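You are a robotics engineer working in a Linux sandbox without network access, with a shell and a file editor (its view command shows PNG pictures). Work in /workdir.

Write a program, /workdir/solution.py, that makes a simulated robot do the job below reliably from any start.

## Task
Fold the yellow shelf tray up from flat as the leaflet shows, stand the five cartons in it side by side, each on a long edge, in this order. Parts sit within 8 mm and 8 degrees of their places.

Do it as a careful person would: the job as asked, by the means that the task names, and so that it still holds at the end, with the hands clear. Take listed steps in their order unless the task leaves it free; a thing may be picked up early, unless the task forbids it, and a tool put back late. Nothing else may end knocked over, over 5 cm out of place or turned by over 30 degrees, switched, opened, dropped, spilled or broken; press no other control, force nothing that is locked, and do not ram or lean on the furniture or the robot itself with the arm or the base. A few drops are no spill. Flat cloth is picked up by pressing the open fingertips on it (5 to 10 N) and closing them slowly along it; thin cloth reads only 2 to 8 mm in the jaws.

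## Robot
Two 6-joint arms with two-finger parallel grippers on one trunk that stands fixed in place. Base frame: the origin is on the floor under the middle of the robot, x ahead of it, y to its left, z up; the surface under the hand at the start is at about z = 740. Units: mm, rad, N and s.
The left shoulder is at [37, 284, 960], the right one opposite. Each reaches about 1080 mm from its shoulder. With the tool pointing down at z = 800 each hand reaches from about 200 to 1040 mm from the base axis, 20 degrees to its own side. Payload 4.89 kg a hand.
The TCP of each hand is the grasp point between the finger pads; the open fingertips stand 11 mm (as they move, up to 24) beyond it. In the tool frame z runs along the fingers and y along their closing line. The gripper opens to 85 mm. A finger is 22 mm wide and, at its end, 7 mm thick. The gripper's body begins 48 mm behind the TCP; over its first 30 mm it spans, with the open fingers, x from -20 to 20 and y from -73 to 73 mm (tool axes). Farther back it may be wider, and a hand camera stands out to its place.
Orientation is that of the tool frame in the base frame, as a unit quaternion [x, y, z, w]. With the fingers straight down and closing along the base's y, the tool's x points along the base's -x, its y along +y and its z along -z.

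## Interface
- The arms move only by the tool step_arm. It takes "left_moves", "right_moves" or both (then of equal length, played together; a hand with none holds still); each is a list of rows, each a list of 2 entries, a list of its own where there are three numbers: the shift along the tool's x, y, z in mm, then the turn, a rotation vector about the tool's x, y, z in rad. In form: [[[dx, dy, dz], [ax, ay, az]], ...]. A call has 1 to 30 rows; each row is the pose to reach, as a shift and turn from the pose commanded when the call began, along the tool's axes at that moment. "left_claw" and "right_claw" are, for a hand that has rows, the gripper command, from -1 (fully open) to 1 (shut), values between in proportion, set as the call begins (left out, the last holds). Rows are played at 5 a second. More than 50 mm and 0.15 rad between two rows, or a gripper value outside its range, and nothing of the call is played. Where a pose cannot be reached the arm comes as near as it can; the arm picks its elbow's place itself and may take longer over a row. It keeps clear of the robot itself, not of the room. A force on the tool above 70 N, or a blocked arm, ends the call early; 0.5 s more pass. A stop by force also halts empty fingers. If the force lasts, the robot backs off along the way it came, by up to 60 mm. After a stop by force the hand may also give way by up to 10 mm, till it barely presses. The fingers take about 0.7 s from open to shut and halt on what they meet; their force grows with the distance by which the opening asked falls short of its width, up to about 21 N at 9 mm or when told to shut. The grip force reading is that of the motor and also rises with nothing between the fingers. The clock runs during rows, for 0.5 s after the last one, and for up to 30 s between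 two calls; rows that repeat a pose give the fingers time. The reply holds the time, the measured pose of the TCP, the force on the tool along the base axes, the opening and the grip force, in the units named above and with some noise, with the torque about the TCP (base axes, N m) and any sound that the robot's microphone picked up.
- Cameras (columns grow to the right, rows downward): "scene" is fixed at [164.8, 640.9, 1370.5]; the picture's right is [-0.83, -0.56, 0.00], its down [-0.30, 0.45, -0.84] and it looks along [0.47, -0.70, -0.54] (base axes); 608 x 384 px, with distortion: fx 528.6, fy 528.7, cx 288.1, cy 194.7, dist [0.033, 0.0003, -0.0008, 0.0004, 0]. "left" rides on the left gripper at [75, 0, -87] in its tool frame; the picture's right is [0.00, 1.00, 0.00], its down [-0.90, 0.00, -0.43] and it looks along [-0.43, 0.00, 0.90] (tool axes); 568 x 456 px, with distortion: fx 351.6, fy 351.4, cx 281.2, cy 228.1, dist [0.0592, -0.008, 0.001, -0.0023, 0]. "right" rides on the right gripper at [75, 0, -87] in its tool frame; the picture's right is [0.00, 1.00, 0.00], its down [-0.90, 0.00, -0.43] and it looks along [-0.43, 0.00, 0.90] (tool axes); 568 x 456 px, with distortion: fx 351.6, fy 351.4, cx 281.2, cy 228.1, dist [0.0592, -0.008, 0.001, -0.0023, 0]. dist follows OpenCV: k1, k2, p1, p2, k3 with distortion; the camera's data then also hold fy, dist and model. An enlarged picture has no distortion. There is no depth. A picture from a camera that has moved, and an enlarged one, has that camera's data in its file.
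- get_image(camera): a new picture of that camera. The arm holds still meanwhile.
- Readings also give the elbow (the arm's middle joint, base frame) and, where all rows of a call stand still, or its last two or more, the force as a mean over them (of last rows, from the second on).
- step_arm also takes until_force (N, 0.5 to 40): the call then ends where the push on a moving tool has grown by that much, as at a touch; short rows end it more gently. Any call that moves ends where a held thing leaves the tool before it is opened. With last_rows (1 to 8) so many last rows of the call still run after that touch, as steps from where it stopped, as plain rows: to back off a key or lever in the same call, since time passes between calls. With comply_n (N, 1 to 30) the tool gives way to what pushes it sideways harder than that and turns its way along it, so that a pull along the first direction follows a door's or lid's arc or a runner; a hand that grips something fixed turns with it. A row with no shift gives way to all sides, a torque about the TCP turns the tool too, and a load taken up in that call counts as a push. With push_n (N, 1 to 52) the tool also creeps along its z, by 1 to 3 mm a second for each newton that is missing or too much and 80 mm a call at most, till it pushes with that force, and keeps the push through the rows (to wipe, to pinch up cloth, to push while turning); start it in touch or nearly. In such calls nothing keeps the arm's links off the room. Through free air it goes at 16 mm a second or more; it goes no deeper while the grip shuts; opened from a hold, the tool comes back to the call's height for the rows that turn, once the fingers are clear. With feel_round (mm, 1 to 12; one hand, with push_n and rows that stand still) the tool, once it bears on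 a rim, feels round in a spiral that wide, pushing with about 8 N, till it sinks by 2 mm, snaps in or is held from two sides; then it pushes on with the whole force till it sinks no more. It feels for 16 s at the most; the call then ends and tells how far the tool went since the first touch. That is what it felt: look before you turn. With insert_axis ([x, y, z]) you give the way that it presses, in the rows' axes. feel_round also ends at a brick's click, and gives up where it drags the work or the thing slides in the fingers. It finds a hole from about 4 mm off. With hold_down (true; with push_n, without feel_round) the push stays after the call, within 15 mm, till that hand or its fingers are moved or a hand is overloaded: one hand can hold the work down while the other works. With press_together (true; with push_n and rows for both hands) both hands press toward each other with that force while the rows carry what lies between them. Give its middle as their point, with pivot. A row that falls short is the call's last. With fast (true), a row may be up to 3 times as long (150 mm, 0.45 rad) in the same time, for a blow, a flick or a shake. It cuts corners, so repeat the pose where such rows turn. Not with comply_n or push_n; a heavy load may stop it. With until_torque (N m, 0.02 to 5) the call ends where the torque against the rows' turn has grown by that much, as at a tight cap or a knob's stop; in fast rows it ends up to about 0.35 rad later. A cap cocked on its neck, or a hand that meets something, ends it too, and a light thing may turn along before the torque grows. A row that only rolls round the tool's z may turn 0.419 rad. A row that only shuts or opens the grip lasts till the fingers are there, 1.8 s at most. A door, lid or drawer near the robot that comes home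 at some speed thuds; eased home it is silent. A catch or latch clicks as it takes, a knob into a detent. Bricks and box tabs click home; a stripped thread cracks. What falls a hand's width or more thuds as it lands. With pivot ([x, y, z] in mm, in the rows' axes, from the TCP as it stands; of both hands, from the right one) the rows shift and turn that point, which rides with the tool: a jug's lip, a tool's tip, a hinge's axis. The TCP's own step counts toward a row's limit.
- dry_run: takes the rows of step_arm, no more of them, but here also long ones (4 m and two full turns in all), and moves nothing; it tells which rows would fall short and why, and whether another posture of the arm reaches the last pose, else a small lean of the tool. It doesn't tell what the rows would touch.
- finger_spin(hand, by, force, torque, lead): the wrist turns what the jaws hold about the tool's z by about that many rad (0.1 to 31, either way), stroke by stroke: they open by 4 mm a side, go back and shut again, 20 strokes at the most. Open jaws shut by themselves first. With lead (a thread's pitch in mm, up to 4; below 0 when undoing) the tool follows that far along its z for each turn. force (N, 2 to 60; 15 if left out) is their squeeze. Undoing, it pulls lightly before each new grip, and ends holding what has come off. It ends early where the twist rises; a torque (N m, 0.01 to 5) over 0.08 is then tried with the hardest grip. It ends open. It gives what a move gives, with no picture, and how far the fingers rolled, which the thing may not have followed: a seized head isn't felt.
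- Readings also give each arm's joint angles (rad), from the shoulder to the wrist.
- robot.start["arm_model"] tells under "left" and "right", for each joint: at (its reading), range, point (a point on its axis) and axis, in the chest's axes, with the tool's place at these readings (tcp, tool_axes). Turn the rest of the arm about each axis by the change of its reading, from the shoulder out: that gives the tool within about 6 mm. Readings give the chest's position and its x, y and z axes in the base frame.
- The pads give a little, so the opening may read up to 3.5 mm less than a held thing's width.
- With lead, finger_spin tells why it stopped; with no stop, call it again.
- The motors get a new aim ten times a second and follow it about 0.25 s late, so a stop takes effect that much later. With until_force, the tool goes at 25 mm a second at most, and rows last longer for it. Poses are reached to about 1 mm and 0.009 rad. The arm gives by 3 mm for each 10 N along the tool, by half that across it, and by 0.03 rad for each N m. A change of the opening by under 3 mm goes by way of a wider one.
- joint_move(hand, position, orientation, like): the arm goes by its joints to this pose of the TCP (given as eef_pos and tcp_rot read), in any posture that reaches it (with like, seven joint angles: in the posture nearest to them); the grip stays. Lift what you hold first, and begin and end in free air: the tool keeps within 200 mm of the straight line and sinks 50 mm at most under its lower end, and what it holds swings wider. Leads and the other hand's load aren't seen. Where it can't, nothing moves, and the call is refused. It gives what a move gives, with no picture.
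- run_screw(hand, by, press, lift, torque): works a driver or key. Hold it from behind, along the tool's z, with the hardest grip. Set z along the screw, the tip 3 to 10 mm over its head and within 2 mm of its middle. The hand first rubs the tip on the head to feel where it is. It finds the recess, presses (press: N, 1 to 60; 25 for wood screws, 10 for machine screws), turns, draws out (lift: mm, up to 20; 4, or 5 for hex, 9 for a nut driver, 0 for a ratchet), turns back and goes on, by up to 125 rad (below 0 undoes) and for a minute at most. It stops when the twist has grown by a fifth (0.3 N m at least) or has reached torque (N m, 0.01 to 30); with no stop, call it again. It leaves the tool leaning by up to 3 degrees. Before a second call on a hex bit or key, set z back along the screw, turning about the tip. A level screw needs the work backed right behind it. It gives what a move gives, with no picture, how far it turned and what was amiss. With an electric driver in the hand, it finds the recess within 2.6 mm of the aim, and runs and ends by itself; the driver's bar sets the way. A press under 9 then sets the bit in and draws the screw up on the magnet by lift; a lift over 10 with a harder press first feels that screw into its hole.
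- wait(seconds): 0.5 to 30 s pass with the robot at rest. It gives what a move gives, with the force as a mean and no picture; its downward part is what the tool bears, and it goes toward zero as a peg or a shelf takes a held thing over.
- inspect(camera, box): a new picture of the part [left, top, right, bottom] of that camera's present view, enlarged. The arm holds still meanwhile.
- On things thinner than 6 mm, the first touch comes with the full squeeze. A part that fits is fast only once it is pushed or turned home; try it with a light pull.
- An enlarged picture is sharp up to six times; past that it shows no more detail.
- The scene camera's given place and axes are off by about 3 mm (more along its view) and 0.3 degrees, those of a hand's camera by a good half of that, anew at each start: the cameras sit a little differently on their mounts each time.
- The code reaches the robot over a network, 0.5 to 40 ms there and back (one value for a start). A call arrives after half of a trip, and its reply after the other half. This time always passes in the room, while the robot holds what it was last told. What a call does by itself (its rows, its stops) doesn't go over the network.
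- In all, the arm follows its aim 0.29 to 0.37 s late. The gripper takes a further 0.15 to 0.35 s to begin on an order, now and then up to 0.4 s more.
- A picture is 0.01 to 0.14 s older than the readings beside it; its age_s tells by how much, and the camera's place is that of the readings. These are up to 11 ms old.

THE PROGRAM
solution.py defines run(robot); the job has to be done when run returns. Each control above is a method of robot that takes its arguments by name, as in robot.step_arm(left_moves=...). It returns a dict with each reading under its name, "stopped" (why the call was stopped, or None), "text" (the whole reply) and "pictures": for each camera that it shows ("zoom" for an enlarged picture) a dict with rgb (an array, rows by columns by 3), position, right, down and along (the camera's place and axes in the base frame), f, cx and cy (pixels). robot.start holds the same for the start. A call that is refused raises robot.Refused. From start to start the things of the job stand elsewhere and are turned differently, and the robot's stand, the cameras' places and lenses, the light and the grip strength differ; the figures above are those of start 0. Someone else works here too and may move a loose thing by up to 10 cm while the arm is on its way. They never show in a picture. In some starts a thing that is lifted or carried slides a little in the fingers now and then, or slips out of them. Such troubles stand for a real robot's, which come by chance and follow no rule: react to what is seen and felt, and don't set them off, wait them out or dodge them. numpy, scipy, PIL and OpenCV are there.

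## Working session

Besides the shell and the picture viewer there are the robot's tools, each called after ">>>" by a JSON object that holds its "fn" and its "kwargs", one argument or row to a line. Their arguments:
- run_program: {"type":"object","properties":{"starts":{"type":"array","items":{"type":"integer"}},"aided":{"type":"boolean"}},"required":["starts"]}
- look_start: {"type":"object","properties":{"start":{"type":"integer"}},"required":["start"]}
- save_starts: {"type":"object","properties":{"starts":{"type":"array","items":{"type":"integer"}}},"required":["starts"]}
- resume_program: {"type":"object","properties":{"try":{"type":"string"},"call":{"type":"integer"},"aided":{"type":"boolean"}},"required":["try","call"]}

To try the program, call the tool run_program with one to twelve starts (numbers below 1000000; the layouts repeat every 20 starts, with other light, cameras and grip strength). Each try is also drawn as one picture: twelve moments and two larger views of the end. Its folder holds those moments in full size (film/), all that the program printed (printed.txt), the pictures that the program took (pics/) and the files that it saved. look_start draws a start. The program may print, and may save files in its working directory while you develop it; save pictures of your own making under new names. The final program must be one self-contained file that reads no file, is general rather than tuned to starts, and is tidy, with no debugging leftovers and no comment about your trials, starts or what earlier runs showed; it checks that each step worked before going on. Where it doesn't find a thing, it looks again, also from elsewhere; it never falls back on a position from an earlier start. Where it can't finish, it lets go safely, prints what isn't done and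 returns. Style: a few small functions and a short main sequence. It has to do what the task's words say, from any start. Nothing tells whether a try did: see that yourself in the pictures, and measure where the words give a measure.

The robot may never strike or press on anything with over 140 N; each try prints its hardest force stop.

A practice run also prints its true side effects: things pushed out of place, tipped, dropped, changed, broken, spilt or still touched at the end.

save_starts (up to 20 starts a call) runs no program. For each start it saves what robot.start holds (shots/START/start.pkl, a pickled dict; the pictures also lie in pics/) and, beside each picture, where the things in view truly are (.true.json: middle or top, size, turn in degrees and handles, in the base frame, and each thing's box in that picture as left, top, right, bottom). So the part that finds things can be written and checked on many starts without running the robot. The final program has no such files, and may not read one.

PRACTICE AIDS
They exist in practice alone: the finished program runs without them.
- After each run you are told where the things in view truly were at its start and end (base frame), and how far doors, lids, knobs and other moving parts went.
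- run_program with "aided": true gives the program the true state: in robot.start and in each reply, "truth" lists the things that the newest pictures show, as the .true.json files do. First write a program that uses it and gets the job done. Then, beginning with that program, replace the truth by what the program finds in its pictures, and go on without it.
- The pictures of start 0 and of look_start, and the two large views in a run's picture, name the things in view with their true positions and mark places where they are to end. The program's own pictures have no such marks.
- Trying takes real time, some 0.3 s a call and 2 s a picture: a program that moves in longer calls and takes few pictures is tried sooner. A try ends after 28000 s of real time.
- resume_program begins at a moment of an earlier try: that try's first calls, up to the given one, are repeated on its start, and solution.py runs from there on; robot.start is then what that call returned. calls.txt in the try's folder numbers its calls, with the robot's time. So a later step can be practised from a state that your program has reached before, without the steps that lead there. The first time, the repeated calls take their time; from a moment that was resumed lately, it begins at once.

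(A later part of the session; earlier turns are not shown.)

>>> {"fn": "run_program", "kwargs": {
  "starts": [0,6,1,2,3,4,8,9,10,13],
  "aided": true
}}

```text
start 0: the program ran to its end; ended at 1073 s after 542 calls; force stops 0; side effects: none; picture: runs/069_start0/film.png
truly, at the start (base frame, mm): yellow shelf tray middle [591.0, -39.0, 741.0], turned 103.0 degrees; sealed battery carton middle [718.0, 324.0, 800.0], turned -33.0 degrees; sealed battery carton middle [688.0, 277.0, 800.0], turned -33.0 degrees; sealed battery carton middle [657.0, 230.0, 800.0], turned -33.0 degrees; sealed battery carton middle [648.0, -410.0, 800.0], turned -2.0 degrees; sealed battery carton middle [646.0, -466.0, 800.0], turned -2.0 degrees; yellow shelf tray right inner wall middle [548.0, 146.0, 741.0], turned to -0.0 degrees (shut 90.0, open 0.0); yellow shelf tray right wall top middle [554.0, 119.0, 741.0], turned to -0.0 degrees (shut 90.0, open 0.0); carton comb middle [688.0, 277.0, 755.0], turned -123.0 degrees; yellow shelf tray right front ear middle [639.0, 105.0, 741.0], turned to 0.0 degrees (shut 90.0, open 0.0); yellow shelf tray right outer wall middle [560.0, 92.0, 741.0], turned to 0.0 degrees (shut 90.0, open 0.0); yellow shelf tray right back ear middle [484.0, 69.0, 741.0], turned to 0.0 degrees (shut 90.0, open 0.0); yellow shelf tray left back ear middle [543.0, -183.0, 741.0], turned to 0.0 degrees (shut 90.0, open 0.0); yellow shelf tray left wall top middle [628.0, -197.0, 741.0], turned to -0.0 degrees (shut 90.0, open 0.0); yellow shelf tray left inner wall middle [635.0, -224.0, 741.0], turned to -0.0 degrees (shut 90.0, open 0.0); yellow shelf tray left outer wall middle [622.0, -169.0, 741.0], turned to 0.0 degrees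 (shut 90.0, open 0.0)
truly, at the end (base frame, mm): yellow shelf tray middle [561.0, -38.0, 741.0], turned 91.0 degrees; sealed battery carton middle [556.0, -37.0, 796.0], turned -89.0 degrees; sealed battery carton middle [579.0, -37.0, 796.0], turned -89.0 degrees; sealed battery carton middle [600.0, -36.0, 796.0], turned -89.0 degrees; sealed battery carton middle [536.0, -38.0, 796.0], turned -89.0 degrees; sealed battery carton middle [645.0, -466.0, 800.0], turned -2.0 degrees; carton comb middle [647.0, -439.0, 755.0], turned -92.0 degrees; carton comb middle [688.0, 277.0, 755.0], turned -123.0 degrees; yellow shelf tray right wall top middle [560.0, 68.0, 793.0], turned to 88.7 degrees (shut 90.0, open 0.0); yellow plug middle [626.0, -702.0, 746.0], turned 179.0 degrees; black plug middle [566.0, -701.0, 746.0], turned 179.0 degrees
truly, parts that move: yellow shelf tray right inner wall turns from 90 (shut) to 0 (open) degrees: -0 at the start, -0 to 91.6 on the way, 91.1 at the end; yellow shelf tray right wall top turns from 90 (shut) to 0 (open) degrees: -0 at the start, -0 to 103.5 on the way, 88.7 at the end; yellow shelf tray right front ear turns from 90 (shut) to 0 (open) degrees: 0 at the start, -54.5 to 154.1 on the way, 89.5 at the end; yellow shelf tray right outer wall turns from 90 (shut) to 0 (open) degrees: 0 at the start, -0.1 to 90.8 on the way, 89.5 at the end; yellow shelf tray right back ear turns from 90 (shut) to 0 (open) degrees: 0 at the start, -32.8 to 156.7 on the way, 89.5 at the end; yellow shelf tray left back ear turns from 90 (shut) to 0 (open) degrees: 0 at the start, -32.8 to 159 on the way, 89.5 at the end; yellow shelf tray left wall top turns from 90 (shut) to 0 (open) degrees: -0 at the start, -0 to 103.6 on the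 way, 87.8 at the end; yellow shelf tray left inner wall turns from 90 (shut) to 0 (open) degrees: -0 at the start, -0 to 104.6 on the way, 91.4 at the end
Trouble: the carton slipped out of the left hand.
Trouble: the carton slipped out of the left hand.
Trouble: the carton slipped out of the right hand.
Trouble: the carton hangs askew in the hand.
Trouble: the carton hangs askew in the hand.
Trouble: the carton hangs askew in the hand.
Trouble: the carton hangs askew in the hand.
Trouble: the carton hangs askew in the hand.
Trouble: the carton hangs askew in the hand.
Not done: carton 5.

start 6: the program ran to its end; ended at 1026 s after 527 calls; force stops 1, the hardest at 70 N; side effects: none; picture: runs/069_start6/film.png
truly, at the start (base frame, mm): yellow shelf tray middle [589.0, 5.0, 741.0], turned 49.0 degrees; sealed battery carton middle [569.0, 473.0, 800.0], turned -31.0 degrees; sealed battery carton middle [540.0, 425.0, 800.0], turned -31.0 degrees; sealed battery carton middle [512.0, 377.0, 800.0], turned -31.0 degrees; sealed battery carton middle [566.0, -245.0, 800.0], turned 3.0 degrees; sealed battery carton middle [569.0, -301.0, 800.0], turned 3.0 degrees; carton comb middle [567.0, -273.0, 755.0], turned -87.0 degrees; carton comb middle [540.0, 425.0, 755.0], turned -121.0 degrees; yellow shelf tray left front ear middle [564.0, -145.0, 741.0], turned to -0.0 degrees (shut 90.0, open 0.0); yellow shelf tray left inner wall middle [464.0, -139.0, 741.0], turned to -0.0 degrees (shut 90.0, open 0.0); yellow shelf tray left wall top middle [482.0, -118.0, 741.0], turned to -0.0 degrees (shut 90.0, open 0.0); yellow shelf tray left outer wall middle [501.0, -96.0, 741.0], turned to 0.0 degrees (shut 90.0, open 0.0); yellow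 shelf tray right back ear middle [614.0, 154.0, 741.0], turned to 0.0 degrees (shut 90.0, open 0.0); yellow shelf tray left back ear middle [444.0, -41.0, 741.0], turned to 0.0 degrees (shut 90.0, open 0.0); yellow shelf tray front wall middle [650.0, -49.0, 741.0], turned to -0.0 degrees (shut 90.0, open 0.0); yellow shelf tray right inner wall middle [714.0, 148.0, 741.0], turned to -0.0 degrees (shut 90.0, open 0.0)
truly, at the end (base frame, mm): sealed battery carton middle [503.0, 105.0, 796.0], turned -90.0 degrees; sealed battery carton middle [524.0, 103.0, 796.0], turned -90.0 degrees; sealed battery carton middle [544.0, 103.0, 796.0], turned -90.0 degrees; sealed battery carton middle [483.0, 102.0, 796.0], turned -90.0 degrees; sealed battery carton middle [461.0, 104.0, 796.0], turned -90.0 degrees; carton comb middle [567.0, -273.0, 755.0], turned -87.0 degrees; carton comb middle [540.0, 425.0, 755.0], turned -121.0 degrees; yellow shelf tray right wall top middle [504.0, 208.0, 793.0], turned to 88.4 degrees (shut 90.0, open 0.0); yellow shelf tray right outer wall middle [504.0, 211.0, 767.0], turned to 89.5 degrees (shut 90.0, open 0.0); yellow shelf tray left wall top middle [504.0, -3.0, 793.0], turned to 87.6 degrees (shut 90.0, open 0.0)
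truly, parts that move: yellow shelf tray left front ear turns from 90 (shut) to 0 (open) degrees: -0 at the start, -45.1 to 155.8 on the way, 89.5 at the end; yellow shelf tray left inner wall turns from 90 (shut) to 0 (open) degrees: -0 at the start, -0 to 107.3 on the way, 92.6 at the end; yellow shelf tray left wall top turns from 90 (shut) to 0 (open) degrees: -0 at the start, -0 to 103.7 on the way, 87.6 at the end; yellow shelf tray left outer wall turns from 90 (shut) to 0 (open) degrees: 0 at the start, -0.1 to 90.9 on the way, 89.5 at the end; yellow shelf tray right back ear turns from 90 (shut) to 0 (open) degrees: 0 at the start, -39.2 to 153.6 on the way, 89.5 at the end; yellow shelf tray left back ear turns from 90 (shut) to 0 (open) degrees: 0 at the start, -39.2 to 155.7 on the way, 89.5 at the end; yellow shelf tray front wall turns from 90 (shut) to 0 (open) degrees: -0 at the start, -0 to 153.7 on the way, 90.9 at the end; yellow shelf tray right inner wall turns from 90 (shut) to 0 (open) degrees: -0 at the start, -0 to 108.1 on the way, 90.9 at the end
Trouble: a move of the right hand ended early (stopped in row 1 (left hand): the force on the tool passed its limit at 70 N (the readings are from after the stop); the commanded pose is now the measured one).
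Trouble: the carton slipped out of the left hand.
NOTE heard: thud ['stay', 'fake_slip']
Trouble: the carton slipped out of the right hand.
The tray is folded and holds the five cartons.

start 1: the program ran to its end; ended at 917 s after 509 calls; force stops 0; side effects: none; picture: runs/069_start1/film.png
truly, at the start (base frame, mm): yellow shelf tray middle [479.0, -46.0, 741.0], turned -85.0 degrees; sealed battery carton middle [538.0, 449.0, 800.0], turned 24.0 degrees; sealed battery carton middle [561.0, 398.0, 800.0], turned 24.0 degrees; sealed battery carton middle [584.0, 346.0, 800.0], turned 24.0 degrees; sealed battery carton middle [603.0, -286.0, 800.0], turned 20.0 degrees; sealed battery carton middle [622.0, -339.0, 800.0], turned 20.0 degrees; carton comb middle [561.0, 398.0, 755.0], turned -66.0 degrees; yellow shelf tray right back ear middle [571.0, -167.0, 741.0], turned to 0.0 degrees (shut 90.0, open 0.0); carton comb middle [612.0, -313.0, 755.0], turned -70.0 degrees; yellow shelf tray right wall top middle [495.0, -207.0, 741.0], turned to -0.0 degrees (shut 90.0, open 0.0); yellow shelf tray right outer wall middle [492.0, -179.0, 741.0], turned to 0.0 degrees (shut 90.0, open 0.0); yellow shelf tray right inner wall middle [497.0, -235.0, 741.0], turned to -0.0 degrees (shut 90.0, open 0.0); yellow shelf tray back wall middle [560.0, -38.0, 741.0], turned to -0.0 degrees (shut 90.0, open 0.0); leaflet middle [791.0, 63.0, 873.0], turned -86.0 degrees; yellow shelf tray right front ear middle [413.0, -182.0, 741.0], turned to 0.0 degrees (shut 90.0, open 0.0); yellow shelf tray front wall middle [399.0, -53.0, 741.0], turned to -0.0 degrees (shut 90.0, open 0.0)
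truly, at the end (base frame, mm): yellow shelf tray middle [448.0, -20.0, 741.0], turned -91.0 degrees; sealed battery carton middle [538.0, 449.0, 800.0], turned 24.0 degrees; sealed battery carton middle [561.0, 398.0, 800.0], turned 24.0 degrees; sealed battery carton middle [481.0, -18.0, 796.0], turned -91.0 degrees; sealed battery carton middle [603.0, -286.0, 800.0], turned 20.0 degrees; sealed battery carton middle [622.0, -339.0, 800.0], turned 20.0 degrees; carton comb middle [561.0, 398.0, 755.0], turned -66.0 degrees; carton comb middle [612.0, -313.0, 755.0], turned -70.0 degrees; yellow shelf tray right wall top middle [447.0, -125.0, 793.0], turned to 90.0 degrees (shut 90.0, open 0.0); yellow shelf tray right outer wall middle [447.0, -128.0, 767.0], turned to 89.5 degrees (shut 90.0, open 0.0); yellow shelf tray right inner wall middle [447.0, -123.0, 767.0], turned to 90.5 degrees (shut 90.0, open 0.0); yellow shelf tray right front ear middle [416.0, -125.0, 765.0], turned to 89.5 degrees (shut 90.0, open 0.0)
truly, parts that move: yellow shelf tray right back ear turns from 90 (shut) to 0 (open) degrees: 0 at the start, -47.1 to 149.9 on the way, 89.5 at the end; yellow shelf tray right wall top turns from 90 (shut) to 0 (open) degrees: -0 at the start, -0 to 103.8 on the way, 90 at the end; yellow shelf tray right outer wall turns from 90 (shut) to 0 (open) degrees: 0 at the start, 0 to 90.9 on the way, 89.5 at the end; yellow shelf tray right inner wall turns from 90 (shut) to 0 (open) degrees: -0 at the start, -0 to 106.7 on the way, 90.5 at the end; yellow shelf tray back wall turns from 90 (shut) to 0 (open) degrees: -0 at the start, -0 to 154.2 on the way, 91.2 at the end; yellow shelf tray right front ear turns from 90 (shut) to 0 (open) degrees: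 0 at the start, -39.9 to 155 on the way, 89.5 at the end; yellow shelf tray front wall turns from 90 (shut) to 0 (open) degrees: -0 at the start, -0 to 152.5 on the way, 90 at the end; yellow shelf tray left back ear turns from 90 (shut) to 0 (open) degrees: 0 at the start, -47.1 to 158.1 on the way, 89.7 at the end
Trouble: the carton slipped out of the left hand.
Trouble: the tray does not look as it should.
Trouble: the tray does not look as it should.
Trouble: the tray does not look as it should.
Trouble: the tray does not look as it should.
Trouble: the tray does not look as it should.
Not done: carton 1, carton 2, carton 3, carton 4, carton 5.

start 2: the program ran to its end; ended at 971 s after 507 calls; force stops 0; side effects: none; picture: runs/069_start2/film.png
truly, at the start (base frame, mm): yellow shelf tray middle [605.0, -3.0, 741.0], turned 115.0 degrees; sealed battery carton middle [612.0, 362.0, 800.0], turned 23.0 degrees; sealed battery carton middle [634.0, 311.0, 800.0], turned 23.0 degrees; sealed battery carton middle [656.0, 259.0, 800.0], turned 23.0 degrees; sealed battery carton middle [518.0, -248.0, 800.0], turned -4.0 degrees; sealed battery carton middle [514.0, -304.0, 800.0], turned -4.0 degrees; carton comb middle [634.0, 311.0, 755.0], turned -67.0 degrees; yellow shelf tray right inner wall middle [524.0, 169.0, 741.0], turned to -0.0 degrees (shut 90.0, open 0.0); yellow shelf tray right front ear middle [622.0, 148.0, 741.0], turned to 0.0 degrees (shut 90.0, open 0.0); yellow shelf tray right wall top middle [536.0, 144.0, 741.0], turned to -0.0 degrees (shut 90.0, open 0.0); yellow shelf tray right outer wall middle [548.0, 118.0, 741.0], turned to 0.0 degrees (shut 90.0, open 0.0); yellow shelf tray left inner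 wall middle [686.0, -175.0, 741.0], turned to -0.0 degrees (shut 90.0, open 0.0); yellow shelf tray left wall top middle [674.0, -150.0, 741.0], turned to -0.0 degrees (shut 90.0, open 0.0); yellow shelf tray left back ear middle [589.0, -154.0, 741.0], turned to 0.0 degrees (shut 90.0, open 0.0); yellow shelf tray left outer wall middle [662.0, -124.0, 741.0], turned to 0.0 degrees (shut 90.0, open 0.0); carton comb middle [516.0, -276.0, 755.0], turned -94.0 degrees
truly, at the end (base frame, mm): sealed battery carton middle [717.0, 34.0, 796.0], turned -92.0 degrees; sealed battery carton middle [738.0, 34.0, 796.0], turned -92.0 degrees; sealed battery carton middle [758.0, 33.0, 796.0], turned -92.0 degrees; sealed battery carton middle [697.0, 35.0, 796.0], turned -92.0 degrees; sealed battery carton middle [674.0, 36.0, 796.0], turned -92.0 degrees; carton comb middle [516.0, -276.0, 755.0], turned -94.0 degrees; carton comb middle [634.0, 311.0, 755.0], turned -67.0 degrees; yellow shelf tray right wall top middle [720.0, 139.0, 793.0], turned to 88.3 degrees (shut 90.0, open 0.0); yellow shelf tray right outer wall middle [720.0, 141.0, 767.0], turned to 89.5 degrees (shut 90.0, open 0.0)
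truly, parts that move: yellow shelf tray right inner wall turns from 90 (shut) to 0 (open) degrees: -0 at the start, -0 to 105.3 on the way, 91.2 at the end; yellow shelf tray right front ear turns from 90 (shut) to 0 (open) degrees: 0 at the start, -59.7 to 149.3 on the way, 89.5 at the end; yellow shelf tray right wall top turns from 90 (shut) to 0 (open) degrees: -0 at the start, -0 to 103.6 on the way, 88.3 at the end; yellow shelf tray right outer wall turns from 90 (shut) to 0 (open) degrees: 0 at the start, -0.1 to 90.9 on the way, 89.5 at the end; yellow shelf tray left inner wall turns from 90 (shut) to 0 (open) degrees: -0 at the start, -0 to 107.1 on the way, 92.3 at the end; yellow shelf tray left wall top turns from 90 (shut) to 0 (open) degrees: -0 at the start, -0 to 100.6 on the way, 87.8 at the end; yellow shelf tray left back ear turns from 90 (shut) to 0 (open) degrees: 0 at the start, -35 to 161.3 on the way, 89.6 at the end; yellow shelf tray left outer wall turns from 90 (shut) to 0 (open) degrees: 0 at the start, -0.1 to 91 on the way, 89.5 at the end
Trouble: the carton slipped out of the right hand.
The tray is folded and holds the five cartons.

start 3: the program ran to its end; ended at 1180 s after 644 calls; force stops 0; side effects: none; picture: runs/069_start3/film.png
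truly, at the start (base frame, mm): yellow shelf tray middle [548.0, 3.0, 741.0], turned -126.0 degrees; sealed battery carton middle [423.0, 397.0, 800.0], turned 9.0 degrees; sealed battery carton middle [432.0, 342.0, 800.0], turned 9.0 degrees; sealed battery carton middle [440.0, 286.0, 800.0], turned 9.0 degrees; sealed battery carton middle [455.0, -357.0, 800.0], turned -33.0 degrees; sealed battery carton middle [424.0, -404.0, 800.0], turned -33.0 degrees; yellow shelf tray left inner wall middle [661.0, 156.0, 741.0], turned to -0.0 degrees (shut 90.0, open 0.0); yellow shelf tray left wall top middle [644.0, 134.0, 741.0], turned to -0.0 degrees (shut 90.0, open 0.0); yellow shelf tray left front ear middle [561.0, 154.0, 741.0], turned to -0.0 degrees (shut 90.0, open 0.0); yellow shelf tray left outer wall middle [627.0, 111.0, 741.0], turned to 0.0 degrees (shut 90.0, open 0.0); carton comb middle [432.0, 342.0, 755.0], turned -81.0 degrees; carton comb middle [439.0, -381.0, 755.0], turned -123.0 degrees; leaflet middle [808.0, 48.0, 873.0], turned -99.0 degrees; yellow shelf tray right back ear middle [536.0, -149.0, 741.0], turned to 0.0 degrees (shut 90.0, open 0.0); yellow shelf tray left back ear middle [689.0, 60.0, 741.0], turned to 0.0 degrees (shut 90.0, open 0.0); yellow shelf tray right inner wall middle [436.0, -151.0, 741.0], turned to -0.0 degrees (shut 90.0, open 0.0)
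truly, at the end (base frame, mm): sealed battery carton middle [482.0, -47.0, 796.0], turned 89.0 degrees; sealed battery carton middle [545.0, -48.0, 796.0], turned -91.0 degrees; sealed battery carton middle [565.0, -49.0, 796.0], turned -91.0 degrees; sealed battery carton middle [524.0, -48.0, 796.0], turned -91.0 degrees; sealed battery carton middle [504.0, -49.0, 796.0], turned -91.0 degrees; carton comb middle [439.0, -381.0, 755.0], turned -123.0 degrees; carton comb middle [432.0, 342.0, 755.0], turned -81.0 degrees; yellow shelf tray right wall top middle [520.0, -156.0, 793.0], turned to 87.0 degrees (shut 90.0, open 0.0); yellow shelf tray right outer wall middle [520.0, -158.0, 767.0], turned to 89.5 degrees (shut 90.0, open 0.0)
truly, parts that move: yellow shelf tray left inner wall turns from 90 (shut) to 0 (open) degrees: -0 at the start, -0 to 98.3 on the way, 91.8 at the end; yellow shelf tray left wall top turns from 90 (shut) to 0 (open) degrees: -0 at the start, -0 to 104 on the way, 88.4 at the end; yellow shelf tray left front ear turns from 90 (shut) to 0 (open) degrees: -0 at the start, -39 to 154.7 on the way, 89.5 at the end; yellow shelf tray left outer wall turns from 90 (shut) to 0 (open) degrees: 0 at the start, 0 to 90.7 on the way, 89.5 at the end; yellow shelf tray right back ear turns from 90 (shut) to 0 (open) degrees: 0 at the start, -48.6 to 159.2 on the way, 89.5 at the end; yellow shelf tray left back ear turns from 90 (shut) to 0 (open) degrees: 0 at the start, -48.6 to 151.4 on the way, 89.5 at the end; yellow shelf tray right inner wall turns from 90 (shut) to 0 (open) degrees: -0 at the start, -0 to 107.5 on the way, 92.2 at the end; yellow shelf tray right wall top turns from 90 (shut) to 0 (open) degrees: -0 at the start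, -0 to 103.5 on the way, 87 at the end
Trouble: the carton slipped out of the left hand.
NOTE left hand out of reach, approached as far as the arm can: row 3 (row 3: the arm would meet the robot's body; short by 14.0 mm and 0.0 rad) ['travel', 'hover']
NOTE left hand out of reach, approached as far as the arm can: row 3 (row 3: the arm would meet the robot's body; short by 17.0 mm and 0.0 rad) ['travel', 'hover']
NOTE left hand out of reach, approached as far as the arm can: row 3 (row 3: the arm would meet the robot's body; short by 15.0 mm and 0.0 rad) ['travel', 'hover']
NOTE right hand out of reach, approached as far as the arm can: row 2 (row 2: the arm would meet the other arm; short by 30.0 mm and 0.0 rad) ['travel', 'hover']
The tray is folded and holds the five cartons.

start 4: the program ran to its end; ended at 1183 s after 670 calls; force stops 0; side effects: none; picture: runs/069_start4/film.png
truly, at the start (base frame, mm): yellow shelf tray middle [586.0, -168.0, 741.0], turned 126.0 degrees; sealed battery carton middle [656.0, 187.0, 800.0], turned -38.0 degrees; sealed battery carton middle [621.0, 143.0, 800.0], turned -38.0 degrees; sealed battery carton middle [587.0, 98.0, 800.0], turned -38.0 degrees; sealed battery carton middle [540.0, -420.0, 800.0], turned -13.0 degrees; sealed battery carton middle [528.0, -475.0, 800.0], turned -13.0 degrees; carton comb middle [621.0, 143.0, 755.0], turned -128.0 degrees; yellow shelf tray right front ear middle [574.0, -16.0, 741.0], turned to 0.0 degrees (shut 90.0, open 0.0); carton comb middle [534.0, -447.0, 755.0], turned -103.0 degrees; yellow shelf tray right inner wall middle [474.0, -14.0, 741.0], turned to -0.0 degrees (shut 90.0, open 0.0); yellow shelf tray right wall top middle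 [491.0, -36.0, 741.0], turned to -0.0 degrees (shut 90.0, open 0.0); yellow shelf tray right outer wall middle [507.0, -59.0, 741.0], turned to 0.0 degrees (shut 90.0, open 0.0); yellow shelf tray left back ear middle [598.0, -319.0, 741.0], turned to 0.0 degrees (shut 90.0, open 0.0); yellow shelf tray front wall middle [652.0, -120.0, 741.0], turned to -0.0 degrees (shut 90.0, open 0.0); yellow shelf tray left inner wall middle [698.0, -321.0, 741.0], turned to -0.0 degrees (shut 90.0, open 0.0); yellow shelf tray left wall top middle [681.0, -299.0, 741.0], turned to -0.0 degrees (shut 90.0, open 0.0)
truly, at the end (base frame, mm): sealed battery carton middle [483.0, -116.0, 796.0], turned 101.0 degrees; sealed battery carton middle [545.0, -105.0, 796.0], turned -79.0 degrees; sealed battery carton middle [565.0, -101.0, 796.0], turned -79.0 degrees; sealed battery carton middle [525.0, -108.0, 796.0], turned -79.0 degrees; sealed battery carton middle [505.0, -113.0, 796.0], turned -79.0 degrees; carton comb middle [534.0, -447.0, 755.0], turned -103.0 degrees; carton comb middle [621.0, 143.0, 755.0], turned -128.0 degrees; yellow shelf tray right wall top middle [504.0, -7.0, 793.0], turned to 88.4 degrees (shut 90.0, open 0.0); yellow shelf tray left wall top middle [543.0, -215.0, 793.0], turned to 87.9 degrees (shut 90.0, open 0.0); yellow shelf tray right outer wall middle [504.0, -5.0, 767.0], turned to 89.5 degrees (shut 90.0, open 0.0); yellow shelf tray left outer wall middle [543.0, -217.0, 767.0], turned to 89.5 degrees (shut 90.0, open 0.0)
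truly, parts that move: yellow shelf tray right front ear turns from 90 (shut) to 0 (open) degrees: 0 at the start, -55.6 to 155.7 on the way, 89.5 at the end; yellow shelf tray right inner wall turns from 90 (shut) to 0 (open) degrees: -0 at the start, -0 to 107.6 on the way, 91 at the end; yellow shelf tray right wall top turns from 90 (shut) to 0 (open) degrees: -0 at the start, -0 to 103.4 on the way, 88.4 at the end; yellow shelf tray right outer wall turns from 90 (shut) to 0 (open) degrees: 0 at the start, -0.1 to 90.9 on the way, 89.5 at the end; yellow shelf tray left back ear turns from 90 (shut) to 0 (open) degrees: 0 at the start, -41.2 to 153.4 on the way, 89.5 at the end; yellow shelf tray front wall turns from 90 (shut) to 0 (open) degrees: -0 at the start, -0 to 156.3 on the way, 91.1 at the end; yellow shelf tray left inner wall turns from 90 (shut) to 0 (open) degrees: -0 at the start, -0 to 92.4 on the way, 92.2 at the end; yellow shelf tray left wall top turns from 90 (shut) to 0 (open) degrees: -0 at the start, -0 to 103.4 on the way, 87.9 at the end
Trouble: the carton slipped out of the left hand.
Trouble: the tray is not where it was.
The tray is folded and holds the five cartons.

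start 8: the program ran to its end; ended at 1102 s after 614 calls; force stops 0; side effects: none; picture: runs/069_start8/film.png
truly, at the start (base frame, mm): yellow shelf tray middle [519.0, 55.0, 741.0], turned -137.0 degrees; sealed battery carton middle [537.0, 418.0, 800.0], turned 15.0 degrees; sealed battery carton middle [551.0, 364.0, 800.0], turned 15.0 degrees; sealed battery carton middle [565.0, 310.0, 800.0], turned 15.0 degrees; sealed battery carton middle [600.0, -229.0, 800.0], turned -8.0 degrees; sealed battery carton middle [593.0, -284.0, 800.0], turned -8.0 degrees; carton comb middle [551.0, 364.0, 755.0], turned -75.0 degrees; yellow shelf tray left inner wall middle [659.0, 184.0, 741.0], turned to -0.0 degrees (shut 90.0, open 0.0); yellow shelf tray left front ear middle [560.0, 201.0, 741.0], turned to -0.0 degrees (shut 90.0, open 0.0); yellow shelf tray left wall top middle [638.0, 165.0, 741.0], turned to -0.0 degrees (shut 90.0, open 0.0); yellow shelf tray left outer wall middle [617.0, 146.0, 741.0], turned to 0.0 degrees (shut 90.0, open 0.0); carton comb middle [597.0, -256.0, 755.0], turned -98.0 degrees; yellow shelf tray right back ear middle [477.0, -91.0, 741.0], turned to 0.0 degrees (shut 90.0, open 0.0); yellow shelf tray back wall middle [574.0, -5.0, 741.0], turned to -0.0 degrees (shut 90.0, open 0.0); yellow shelf tray right outer wall middle [420.0, -36.0, 741.0], turned to 0.0 degrees (shut 90.0, open 0.0); leaflet middle [887.0, 115.0, 873.0], turned -100.0 degrees
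truly, at the end (base frame, mm): sealed battery carton middle [412.0, -10.0, 796.0], turned -90.0 degrees; sealed battery carton middle [433.0, -11.0, 796.0], turned -90.0 degrees; sealed battery carton middle [453.0, -9.0, 796.0], turned -90.0 degrees; sealed battery carton middle [369.0, -11.0, 796.0], turned 90.0 degrees; sealed battery carton middle [392.0, -11.0, 796.0], turned -90.0 degrees; carton comb middle [597.0, -256.0, 755.0], turned -98.0 degrees; carton comb middle [551.0, 364.0, 755.0], turned -75.0 degrees; yellow shelf tray right wall top middle [411.0, -118.0, 793.0], turned to 87.6 degrees (shut 90.0, open 0.0); yellow shelf tray right outer wall middle [411.0, -120.0, 767.0], turned to 89.5 degrees (shut 90.0, open 0.0)
truly, parts that move: yellow shelf tray left inner wall turns from 90 (shut) to 0 (open) degrees: -0 at the start, -0 to 104.7 on the way, 90.7 at the end; yellow shelf tray left front ear turns from 90 (shut) to 0 (open) degrees: -0 at the start, -30.6 to 158.4 on the way, 89.5 at the end; yellow shelf tray left wall top turns from 90 (shut) to 0 (open) degrees: -0 at the start, -0 to 103.6 on the way, 88.5 at the end; yellow shelf tray left outer wall turns from 90 (shut) to 0 (open) degrees: 0 at the start, 0 to 90.5 on the way, 89.5 at the end; yellow shelf tray right back ear turns from 90 (shut) to 0 (open) degrees: 0 at the start, -57.6 to 153.3 on the way, 89.5 at the end; yellow shelf tray back wall turns from 90 (shut) to 0 (open) degrees: -0 at the start, -0 to 156.9 on the way, 90.9 at the end; yellow shelf tray right outer wall turns from 90 (shut) to 0 (open) degrees: 0 at the start, -0.1 to 91 on the way, 89.5 at the end; yellow shelf tray right wall top turns from 90 (shut) to 0 (open) degrees: -0 at the start, -0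 to 103.5 on the way, 87.6 at the end
Trouble: the carton slipped out of the right hand.
The tray is folded and holds the five cartons.

start 9: the program ran to its end; ended at 1155 s after 643 calls; force stops 0; side effects: none; picture: runs/069_start9/film.png
truly, at the start (base frame, mm): yellow shelf tray middle [583.0, -76.0, 741.0], turned -138.0 degrees; sealed battery carton middle [625.0, 379.0, 800.0], turned -33.0 degrees; sealed battery carton middle [594.0, 332.0, 800.0], turned -33.0 degrees; sealed battery carton middle [564.0, 285.0, 800.0], turned -33.0 degrees; sealed battery carton middle [573.0, -288.0, 800.0], turned 22.0 degrees; sealed battery carton middle [594.0, -339.0, 800.0], turned 22.0 degrees; carton comb middle [584.0, -314.0, 755.0], turned -68.0 degrees; yellow shelf tray right back ear middle [540.0, -221.0, 741.0], turned to 0.0 degrees (shut 90.0, open 0.0); yellow shelf tray back wall middle [637.0, -136.0, 741.0], turned to -0.0 degrees (shut 90.0, open 0.0); yellow shelf tray left front ear middle [626.0, 70.0, 741.0], turned to -0.0 degrees (shut 90.0, open 0.0); carton comb middle [594.0, 332.0, 755.0], turned -123.0 degrees; yellow shelf tray right outer wall middle [483.0, -165.0, 741.0], turned to 0.0 degrees (shut 90.0, open 0.0); yellow shelf tray right wall top middle [462.0, -184.0, 741.0], turned to -0.0 degrees (shut 90.0, open 0.0); yellow shelf tray front wall middle [529.0, -15.0, 741.0], turned to -0.0 degrees (shut 90.0, open 0.0); yellow shelf tray right inner wall middle [441.0, -203.0, 741.0], turned to -0.0 degrees (shut 90.0, open 0.0); yellow shelf tray left outer wall middle [683.0, 14.0, 741.0], turned to 0.0 degrees (shut 90.0, open 0.0)
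truly, at the end (base frame, mm): sealed battery carton middle [438.0, 29.0, 796.0], turned 88.0 degrees; sealed battery carton middle [500.0, 26.0, 796.0], turned -92.0 degrees; sealed battery carton middle [520.0, 24.0, 796.0], turned -92.0 degrees; sealed battery carton middle [479.0, 27.0, 796.0], turned -92.0 degrees; sealed battery carton middle [459.0, 27.0, 796.0], turned -92.0 degrees; carton comb middle [584.0, -314.0, 755.0], turned -68.0 degrees; carton comb middle [594.0, 332.0, 755.0], turned -123.0 degrees; yellow shelf tray left wall top middle [482.0, 130.0, 793.0], turned to 89.3 degrees (shut 90.0, open 0.0); yellow shelf tray right wall top middle [473.0, -81.0, 793.0], turned to 88.2 degrees (shut 90.0, open 0.0); yellow shelf tray left outer wall middle [482.0, 133.0, 767.0], turned to 89.5 degrees (shut 90.0, open 0.0); yellow shelf tray right outer wall middle [473.0, -83.0, 767.0], turned to 89.5 degrees (shut 90.0, open 0.0); yellow shelf tray left inner wall middle [482.0, 128.0, 768.0], turned to 90.7 degrees (shut 90.0, open 0.0); yellow shelf tray right inner wall middle [473.0, -79.0, 768.0], turned to 91.8 degrees (shut 90.0, open 0.0)
truly, parts that move: yellow shelf tray right back ear turns from 90 (shut) to 0 (open) degrees: 0 at the start, -52 to 153.3 on the way, 89.5 at the end; yellow shelf tray back wall turns from 90 (shut) to 0 (open) degrees: -0 at the start, -0 to 155.4 on the way, 90.6 at the end; yellow shelf tray left front ear turns from 90 (shut) to 0 (open) degrees: -0 at the start, -32.5 to 159.3 on the way, 89.5 at the end; yellow shelf tray right outer wall turns from 90 (shut) to 0 (open) degrees: 0 at the start, -0.1 to 91 on the way, 89.5 at the end; yellow shelf tray right wall top turns from 90 (shut) to 0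 (open) degrees: -0 at the start, -0 to 103.2 on the way, 88.2 at the end; yellow shelf tray front wall turns from 90 (shut) to 0 (open) degrees: -0 at the start, -0 to 151 on the way, 89.7 at the end; yellow shelf tray right inner wall turns from 90 (shut) to 0 (open) degrees: -0 at the start, -0 to 105.9 on the way, 91.8 at the end; yellow shelf tray left outer wall turns from 90 (shut) to 0 (open) degrees: 0 at the start, -0.1 to 90.8 on the way, 89.5 at the end
Trouble: the carton slipped out of the left hand.
The tray is folded and holds the five cartons.

start 10: the program ran to its end; ended at 1226 s after 717 calls; force stops 0; side effects: none; picture: runs/069_start10/film.png
truly, at the start (base frame, mm): yellow shelf tray middle [652.0, -161.0, 741.0], turned -119.0 degrees; sealed battery carton middle [671.0, 312.0, 800.0], turned 30.0 degrees; sealed battery carton middle [699.0, 264.0, 800.0], turned 30.0 degrees; sealed battery carton middle [726.0, 215.0, 800.0], turned 30.0 degrees; sealed battery carton middle [695.0, -379.0, 800.0], turned 8.0 degrees; sealed battery carton middle [703.0, -435.0, 800.0], turned 8.0 degrees; carton comb middle [699.0, -407.0, 755.0], turned -82.0 degrees; yellow shelf tray right back ear middle [659.0, -313.0, 741.0], turned to 0.0 degrees (shut 90.0, open 0.0); carton comb middle [699.0, 264.0, 755.0], turned -60.0 degrees; yellow shelf tray left front ear middle [646.0, -10.0, 741.0], turned to -0.0 degrees (shut 90.0, open 0.0); yellow shelf tray left inner wall middle [745.0, 5.0, 741.0], turned to -0.0 degrees (shut 90.0, open 0.0); yellow shelf tray right outer wall middle [587.0, -278.0, 741.0], turned to 0.0 degrees (shut 90.0, open 0.0); yellow shelf tray right wall top middle [574.0, -303.0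, 741.0], turned to -0.0 degrees (shut 90.0, open 0.0); yellow shelf tray left wall top middle [731.0, -19.0, 741.0], turned to -0.0 degrees (shut 90.0, open 0.0); yellow shelf tray right inner wall middle [560.0, -327.0, 741.0], turned to -0.0 degrees (shut 90.0, open 0.0); yellow shelf tray back wall middle [723.0, -201.0, 741.0], turned to -0.0 degrees (shut 90.0, open 0.0)
truly, at the end (base frame, mm): sealed battery carton middle [627.0, -142.0, 796.0], turned -91.0 degrees; sealed battery carton middle [648.0, -139.0, 796.0], turned -91.0 degrees; sealed battery carton middle [565.0, -140.0, 796.0], turned 89.0 degrees; sealed battery carton middle [607.0, -141.0, 796.0], turned -91.0 degrees; sealed battery carton middle [587.0, -140.0, 796.0], turned -91.0 degrees; carton comb middle [699.0, -407.0, 755.0], turned -82.0 degrees; carton comb middle [699.0, 264.0, 755.0], turned -60.0 degrees; yellow shelf tray right wall top middle [604.0, -247.0, 793.0], turned to 88.7 degrees (shut 90.0, open 0.0); yellow shelf tray right outer wall middle [604.0, -249.0, 767.0], turned to 89.5 degrees (shut 90.0, open 0.0)
truly, parts that move: yellow shelf tray right back ear turns from 90 (shut) to 0 (open) degrees: 0 at the start, -49.7 to 151.7 on the way, 89.5 at the end; yellow shelf tray left front ear turns from 90 (shut) to 0 (open) degrees: -0 at the start, -54.2 to 154.3 on the way, 89.5 at the end; yellow shelf tray left inner wall turns from 90 (shut) to 0 (open) degrees: -0 at the start, -0 to 105.5 on the way, 92.6 at the end; yellow shelf tray right outer wall turns from 90 (shut) to 0 (open) degrees: 0 at the start, -0.1 to 90.8 on the way, 89.5 at the end; yellow shelf tray right wall top turns from 90 (shut) to 0 (open) degrees: -0 at the start, -0 to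 103.9 on the way, 88.7 at the end; yellow shelf tray left wall top turns from 90 (shut) to 0 (open) degrees: -0 at the start, -0 to 103.5 on the way, 87.4 at the end; yellow shelf tray right inner wall turns from 90 (shut) to 0 (open) degrees: -0 at the start, -0 to 104.9 on the way, 90.5 at the end; yellow shelf tray back wall turns from 90 (shut) to 0 (open) degrees: -0 at the start, -0 to 154.8 on the way, 91 at the end
NOTE heard: thud ['stay', 'fake_slip']
Trouble: the carton slipped out of the left hand.
The tray is folded and holds the five cartons.

start 13: the program ran to its end; ended at 991 s after 509 calls; force stops 0; side effects: none; picture: runs/069_start13/film.png
truly, at the start (base frame, mm): yellow shelf tray middle [568.0, -68.0, 741.0], turned 63.0 degrees; sealed battery carton middle [579.0, 384.0, 800.0], turned 23.0 degrees; sealed battery carton middle [601.0, 333.0, 800.0], turned 23.0 degrees; sealed battery carton middle [623.0, 281.0, 800.0], turned 23.0 degrees; sealed battery carton middle [621.0, -357.0, 800.0], turned -32.0 degrees; sealed battery carton middle [591.0, -404.0, 800.0], turned -32.0 degrees; carton comb middle [606.0, -380.0, 755.0], turned -122.0 degrees; yellow shelf tray right back ear middle [556.0, 83.0, 741.0], turned to 0.0 degrees (shut 90.0, open 0.0); yellow shelf tray right inner wall middle [655.0, 101.0, 741.0], turned to -0.0 degrees (shut 90.0, open 0.0); yellow shelf tray right wall top middle [642.0, 77.0, 741.0], turned to -0.0 degrees (shut 90.0, open 0.0); yellow shelf tray left front ear middle [580.0, -219.0, 741.0], turned to -0.0 degrees (shut 90.0, open 0.0); carton comb middle [601.0, 333.0, 755.0], turned -67.0 degrees; yellow shelf tray right outer wall middle [629.0, 51.0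, 741.0], turned to 0.0 degrees (shut 90.0, open 0.0); yellow shelf tray back wall middle [496.0, -31.0, 741.0], turned to -0.0 degrees (shut 90.0, open 0.0); yellow shelf tray left inner wall middle [482.0, -237.0, 741.0], turned to -0.0 degrees (shut 90.0, open 0.0); yellow plug middle [576.0, -652.0, 746.0], turned 179.0 degrees
truly, at the end (base frame, mm): yellow shelf tray middle [614.0, 12.0, 741.0], turned 89.0 degrees; sealed battery carton middle [617.0, 12.0, 796.0], turned -91.0 degrees; sealed battery carton middle [638.0, 12.0, 796.0], turned -91.0 degrees; sealed battery carton middle [658.0, 12.0, 796.0], turned -91.0 degrees; sealed battery carton middle [597.0, 14.0, 796.0], turned -91.0 degrees; sealed battery carton middle [576.0, 15.0, 796.0], turned -91.0 degrees; carton comb middle [606.0, -380.0, 755.0], turned -122.0 degrees; carton comb middle [601.0, 333.0, 755.0], turned -67.0 degrees; yellow shelf tray right wall top middle [617.0, 117.0, 793.0], turned to 88.4 degrees (shut 90.0, open 0.0); yellow shelf tray right outer wall middle [617.0, 120.0, 767.0], turned to 89.5 degrees (shut 90.0, open 0.0); yellow plug middle [576.0, -652.0, 746.0], turned 179.0 degrees; yellow shelf tray right inner wall middle [617.0, 115.0, 768.0], turned to 91.5 degrees (shut 90.0, open 0.0)
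truly, parts that move: yellow shelf tray right back ear turns from 90 (shut) to 0 (open) degrees: 0 at the start, -48.4 to 152.4 on the way, 89.5 at the end; yellow shelf tray right inner wall turns from 90 (shut) to 0 (open) degrees: -0 at the start, -0 to 106.3 on the way, 91.5 at the end; yellow shelf tray right wall top turns from 90 (shut) to 0 (open) degrees: -0 at the start, -0 to 103.2 on the way, 88.4 at the end; yellow shelf tray left front ear turns from 90 (shut) to 0 (open) degrees: -0 at the start, -36.8 to 152.8 on the way, 89.5 at the end; yellow shelf tray right outer wall turns from 90 (shut) to 0 (open) degrees: 0 at the start, -0.1 to 90.8 on the way, 89.5 at the end; yellow shelf tray back wall turns from 90 (shut) to 0 (open) degrees: -0 at the start, -0 to 154.5 on the way, 89.7 at the end; yellow shelf tray left inner wall turns from 90 (shut) to 0 (open) degrees: -0 at the start, -0 to 104.6 on the way, 91.3 at the end; yellow shelf tray left wall top turns from 90 (shut) to 0 (open) degrees: -0 at the start, -0 to 104.1 on the way, 88.8 at the end
NOTE heard: thud ['stay', 'fake_slip']
Trouble: the carton slipped out of the left hand.
The tray is folded and holds the five cartons.
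```

```bash
cd /workdir; for f in runs/069_*; do echo == $f; grep "DROPPED\|Trouble\|Not done\|False\|The tray is\|CLOSE" $f/dev.txt | grep -v "CLOSE.*fold_wall" | cut -c1-330; done
```

```text
== runs/069_start0
Trouble: the carton slipped out of the left hand.
Trouble: the carton slipped out of the left hand.
Trouble: the carton slipped out of the right hand.
Trouble: the carton hangs askew in the hand.
Trouble: the carton hangs askew in the hand.
Trouble: the carton hangs askew in the hand.
Trouble: the carton hangs askew in the hand.
Trouble: the carton hangs askew in the hand.
Trouble: the carton hangs askew in the hand.
Not done: carton 5.
== runs/069_start1
Trouble: the carton slipped out of the left hand.
Trouble: the tray does not look as it should.
Trouble: the tray does not look as it should.
Trouble: the tray does not look as it should.
Trouble: the tray does not look as it should.
Trouble: the tray does not look as it should.
Not done: carton 1, carton 2, carton 3, carton 4, carton 5.
== runs/069_start10
DROPPED 0 1 -6 [([-3.0, -113.0], 60.0, 0), ([-3.0, -58.0], 60.0, 0), ([-0.0, 44.0], 33.0, 115)]
Trouble: the carton slipped out of the left hand.
The tray is folded and holds the five cartons.
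== runs/069_start13
DROPPED 0 1 6 [([1.0, -113.0], 60.0, 0), ([1.0, -57.0], 60.0, 0), ([5.0, -2.0], 60.0, 0)]
Trouble: the carton slipped out of the left hand.
The tray is folded and holds the five cartons.
== runs/069_start2
Trouble: the carton slipped out of the right hand.
The tray is folded and holds the five cartons.
== runs/069_start3
DROPPED 2 1 -7 [([0.0, 43.0], 40.0, 90)]
Trouble: the carton slipped out of the left hand.
CLOSE hand/arm 650 -42 ['travel', 'hover', 'find_cartons', 'next_carton']
The tray is folded and holds the five cartons.
== runs/069_start4
DROPPED 2 1 -6 [([17.0, 44.0], 40.0, 90)]
Trouble: the carton slipped out of the left hand.
Trouble: the tray is not where it was.
The tray is folded and holds the five cartons.
== runs/069_start6
Trouble: a move of the right hand ended early (stopped in row 1 (left hand): the force on the tool passed its limit at 70 N (the readings are from after the stop); the commanded pose is now the measured one).
Trouble: the carton slipped out of the left hand.
Trouble: the carton slipped out of the right hand.
The tray is folded and holds the five cartons.
== runs/069_start8
DROPPED 3 -1 7 [([5.0, -50.0], 31.0, 114), ([-1.0, 57.0], 60.0, 0)]
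Trouble: the carton slipped out of the right hand.
The tray is folded and holds the five cartons.
== runs/069_start9
DROPPED 2 1 7 [([0.0, -51.0], 32.0, 114)]
Trouble: the carton slipped out of the left hand.
The tray is folded and holds the five cartons.
```

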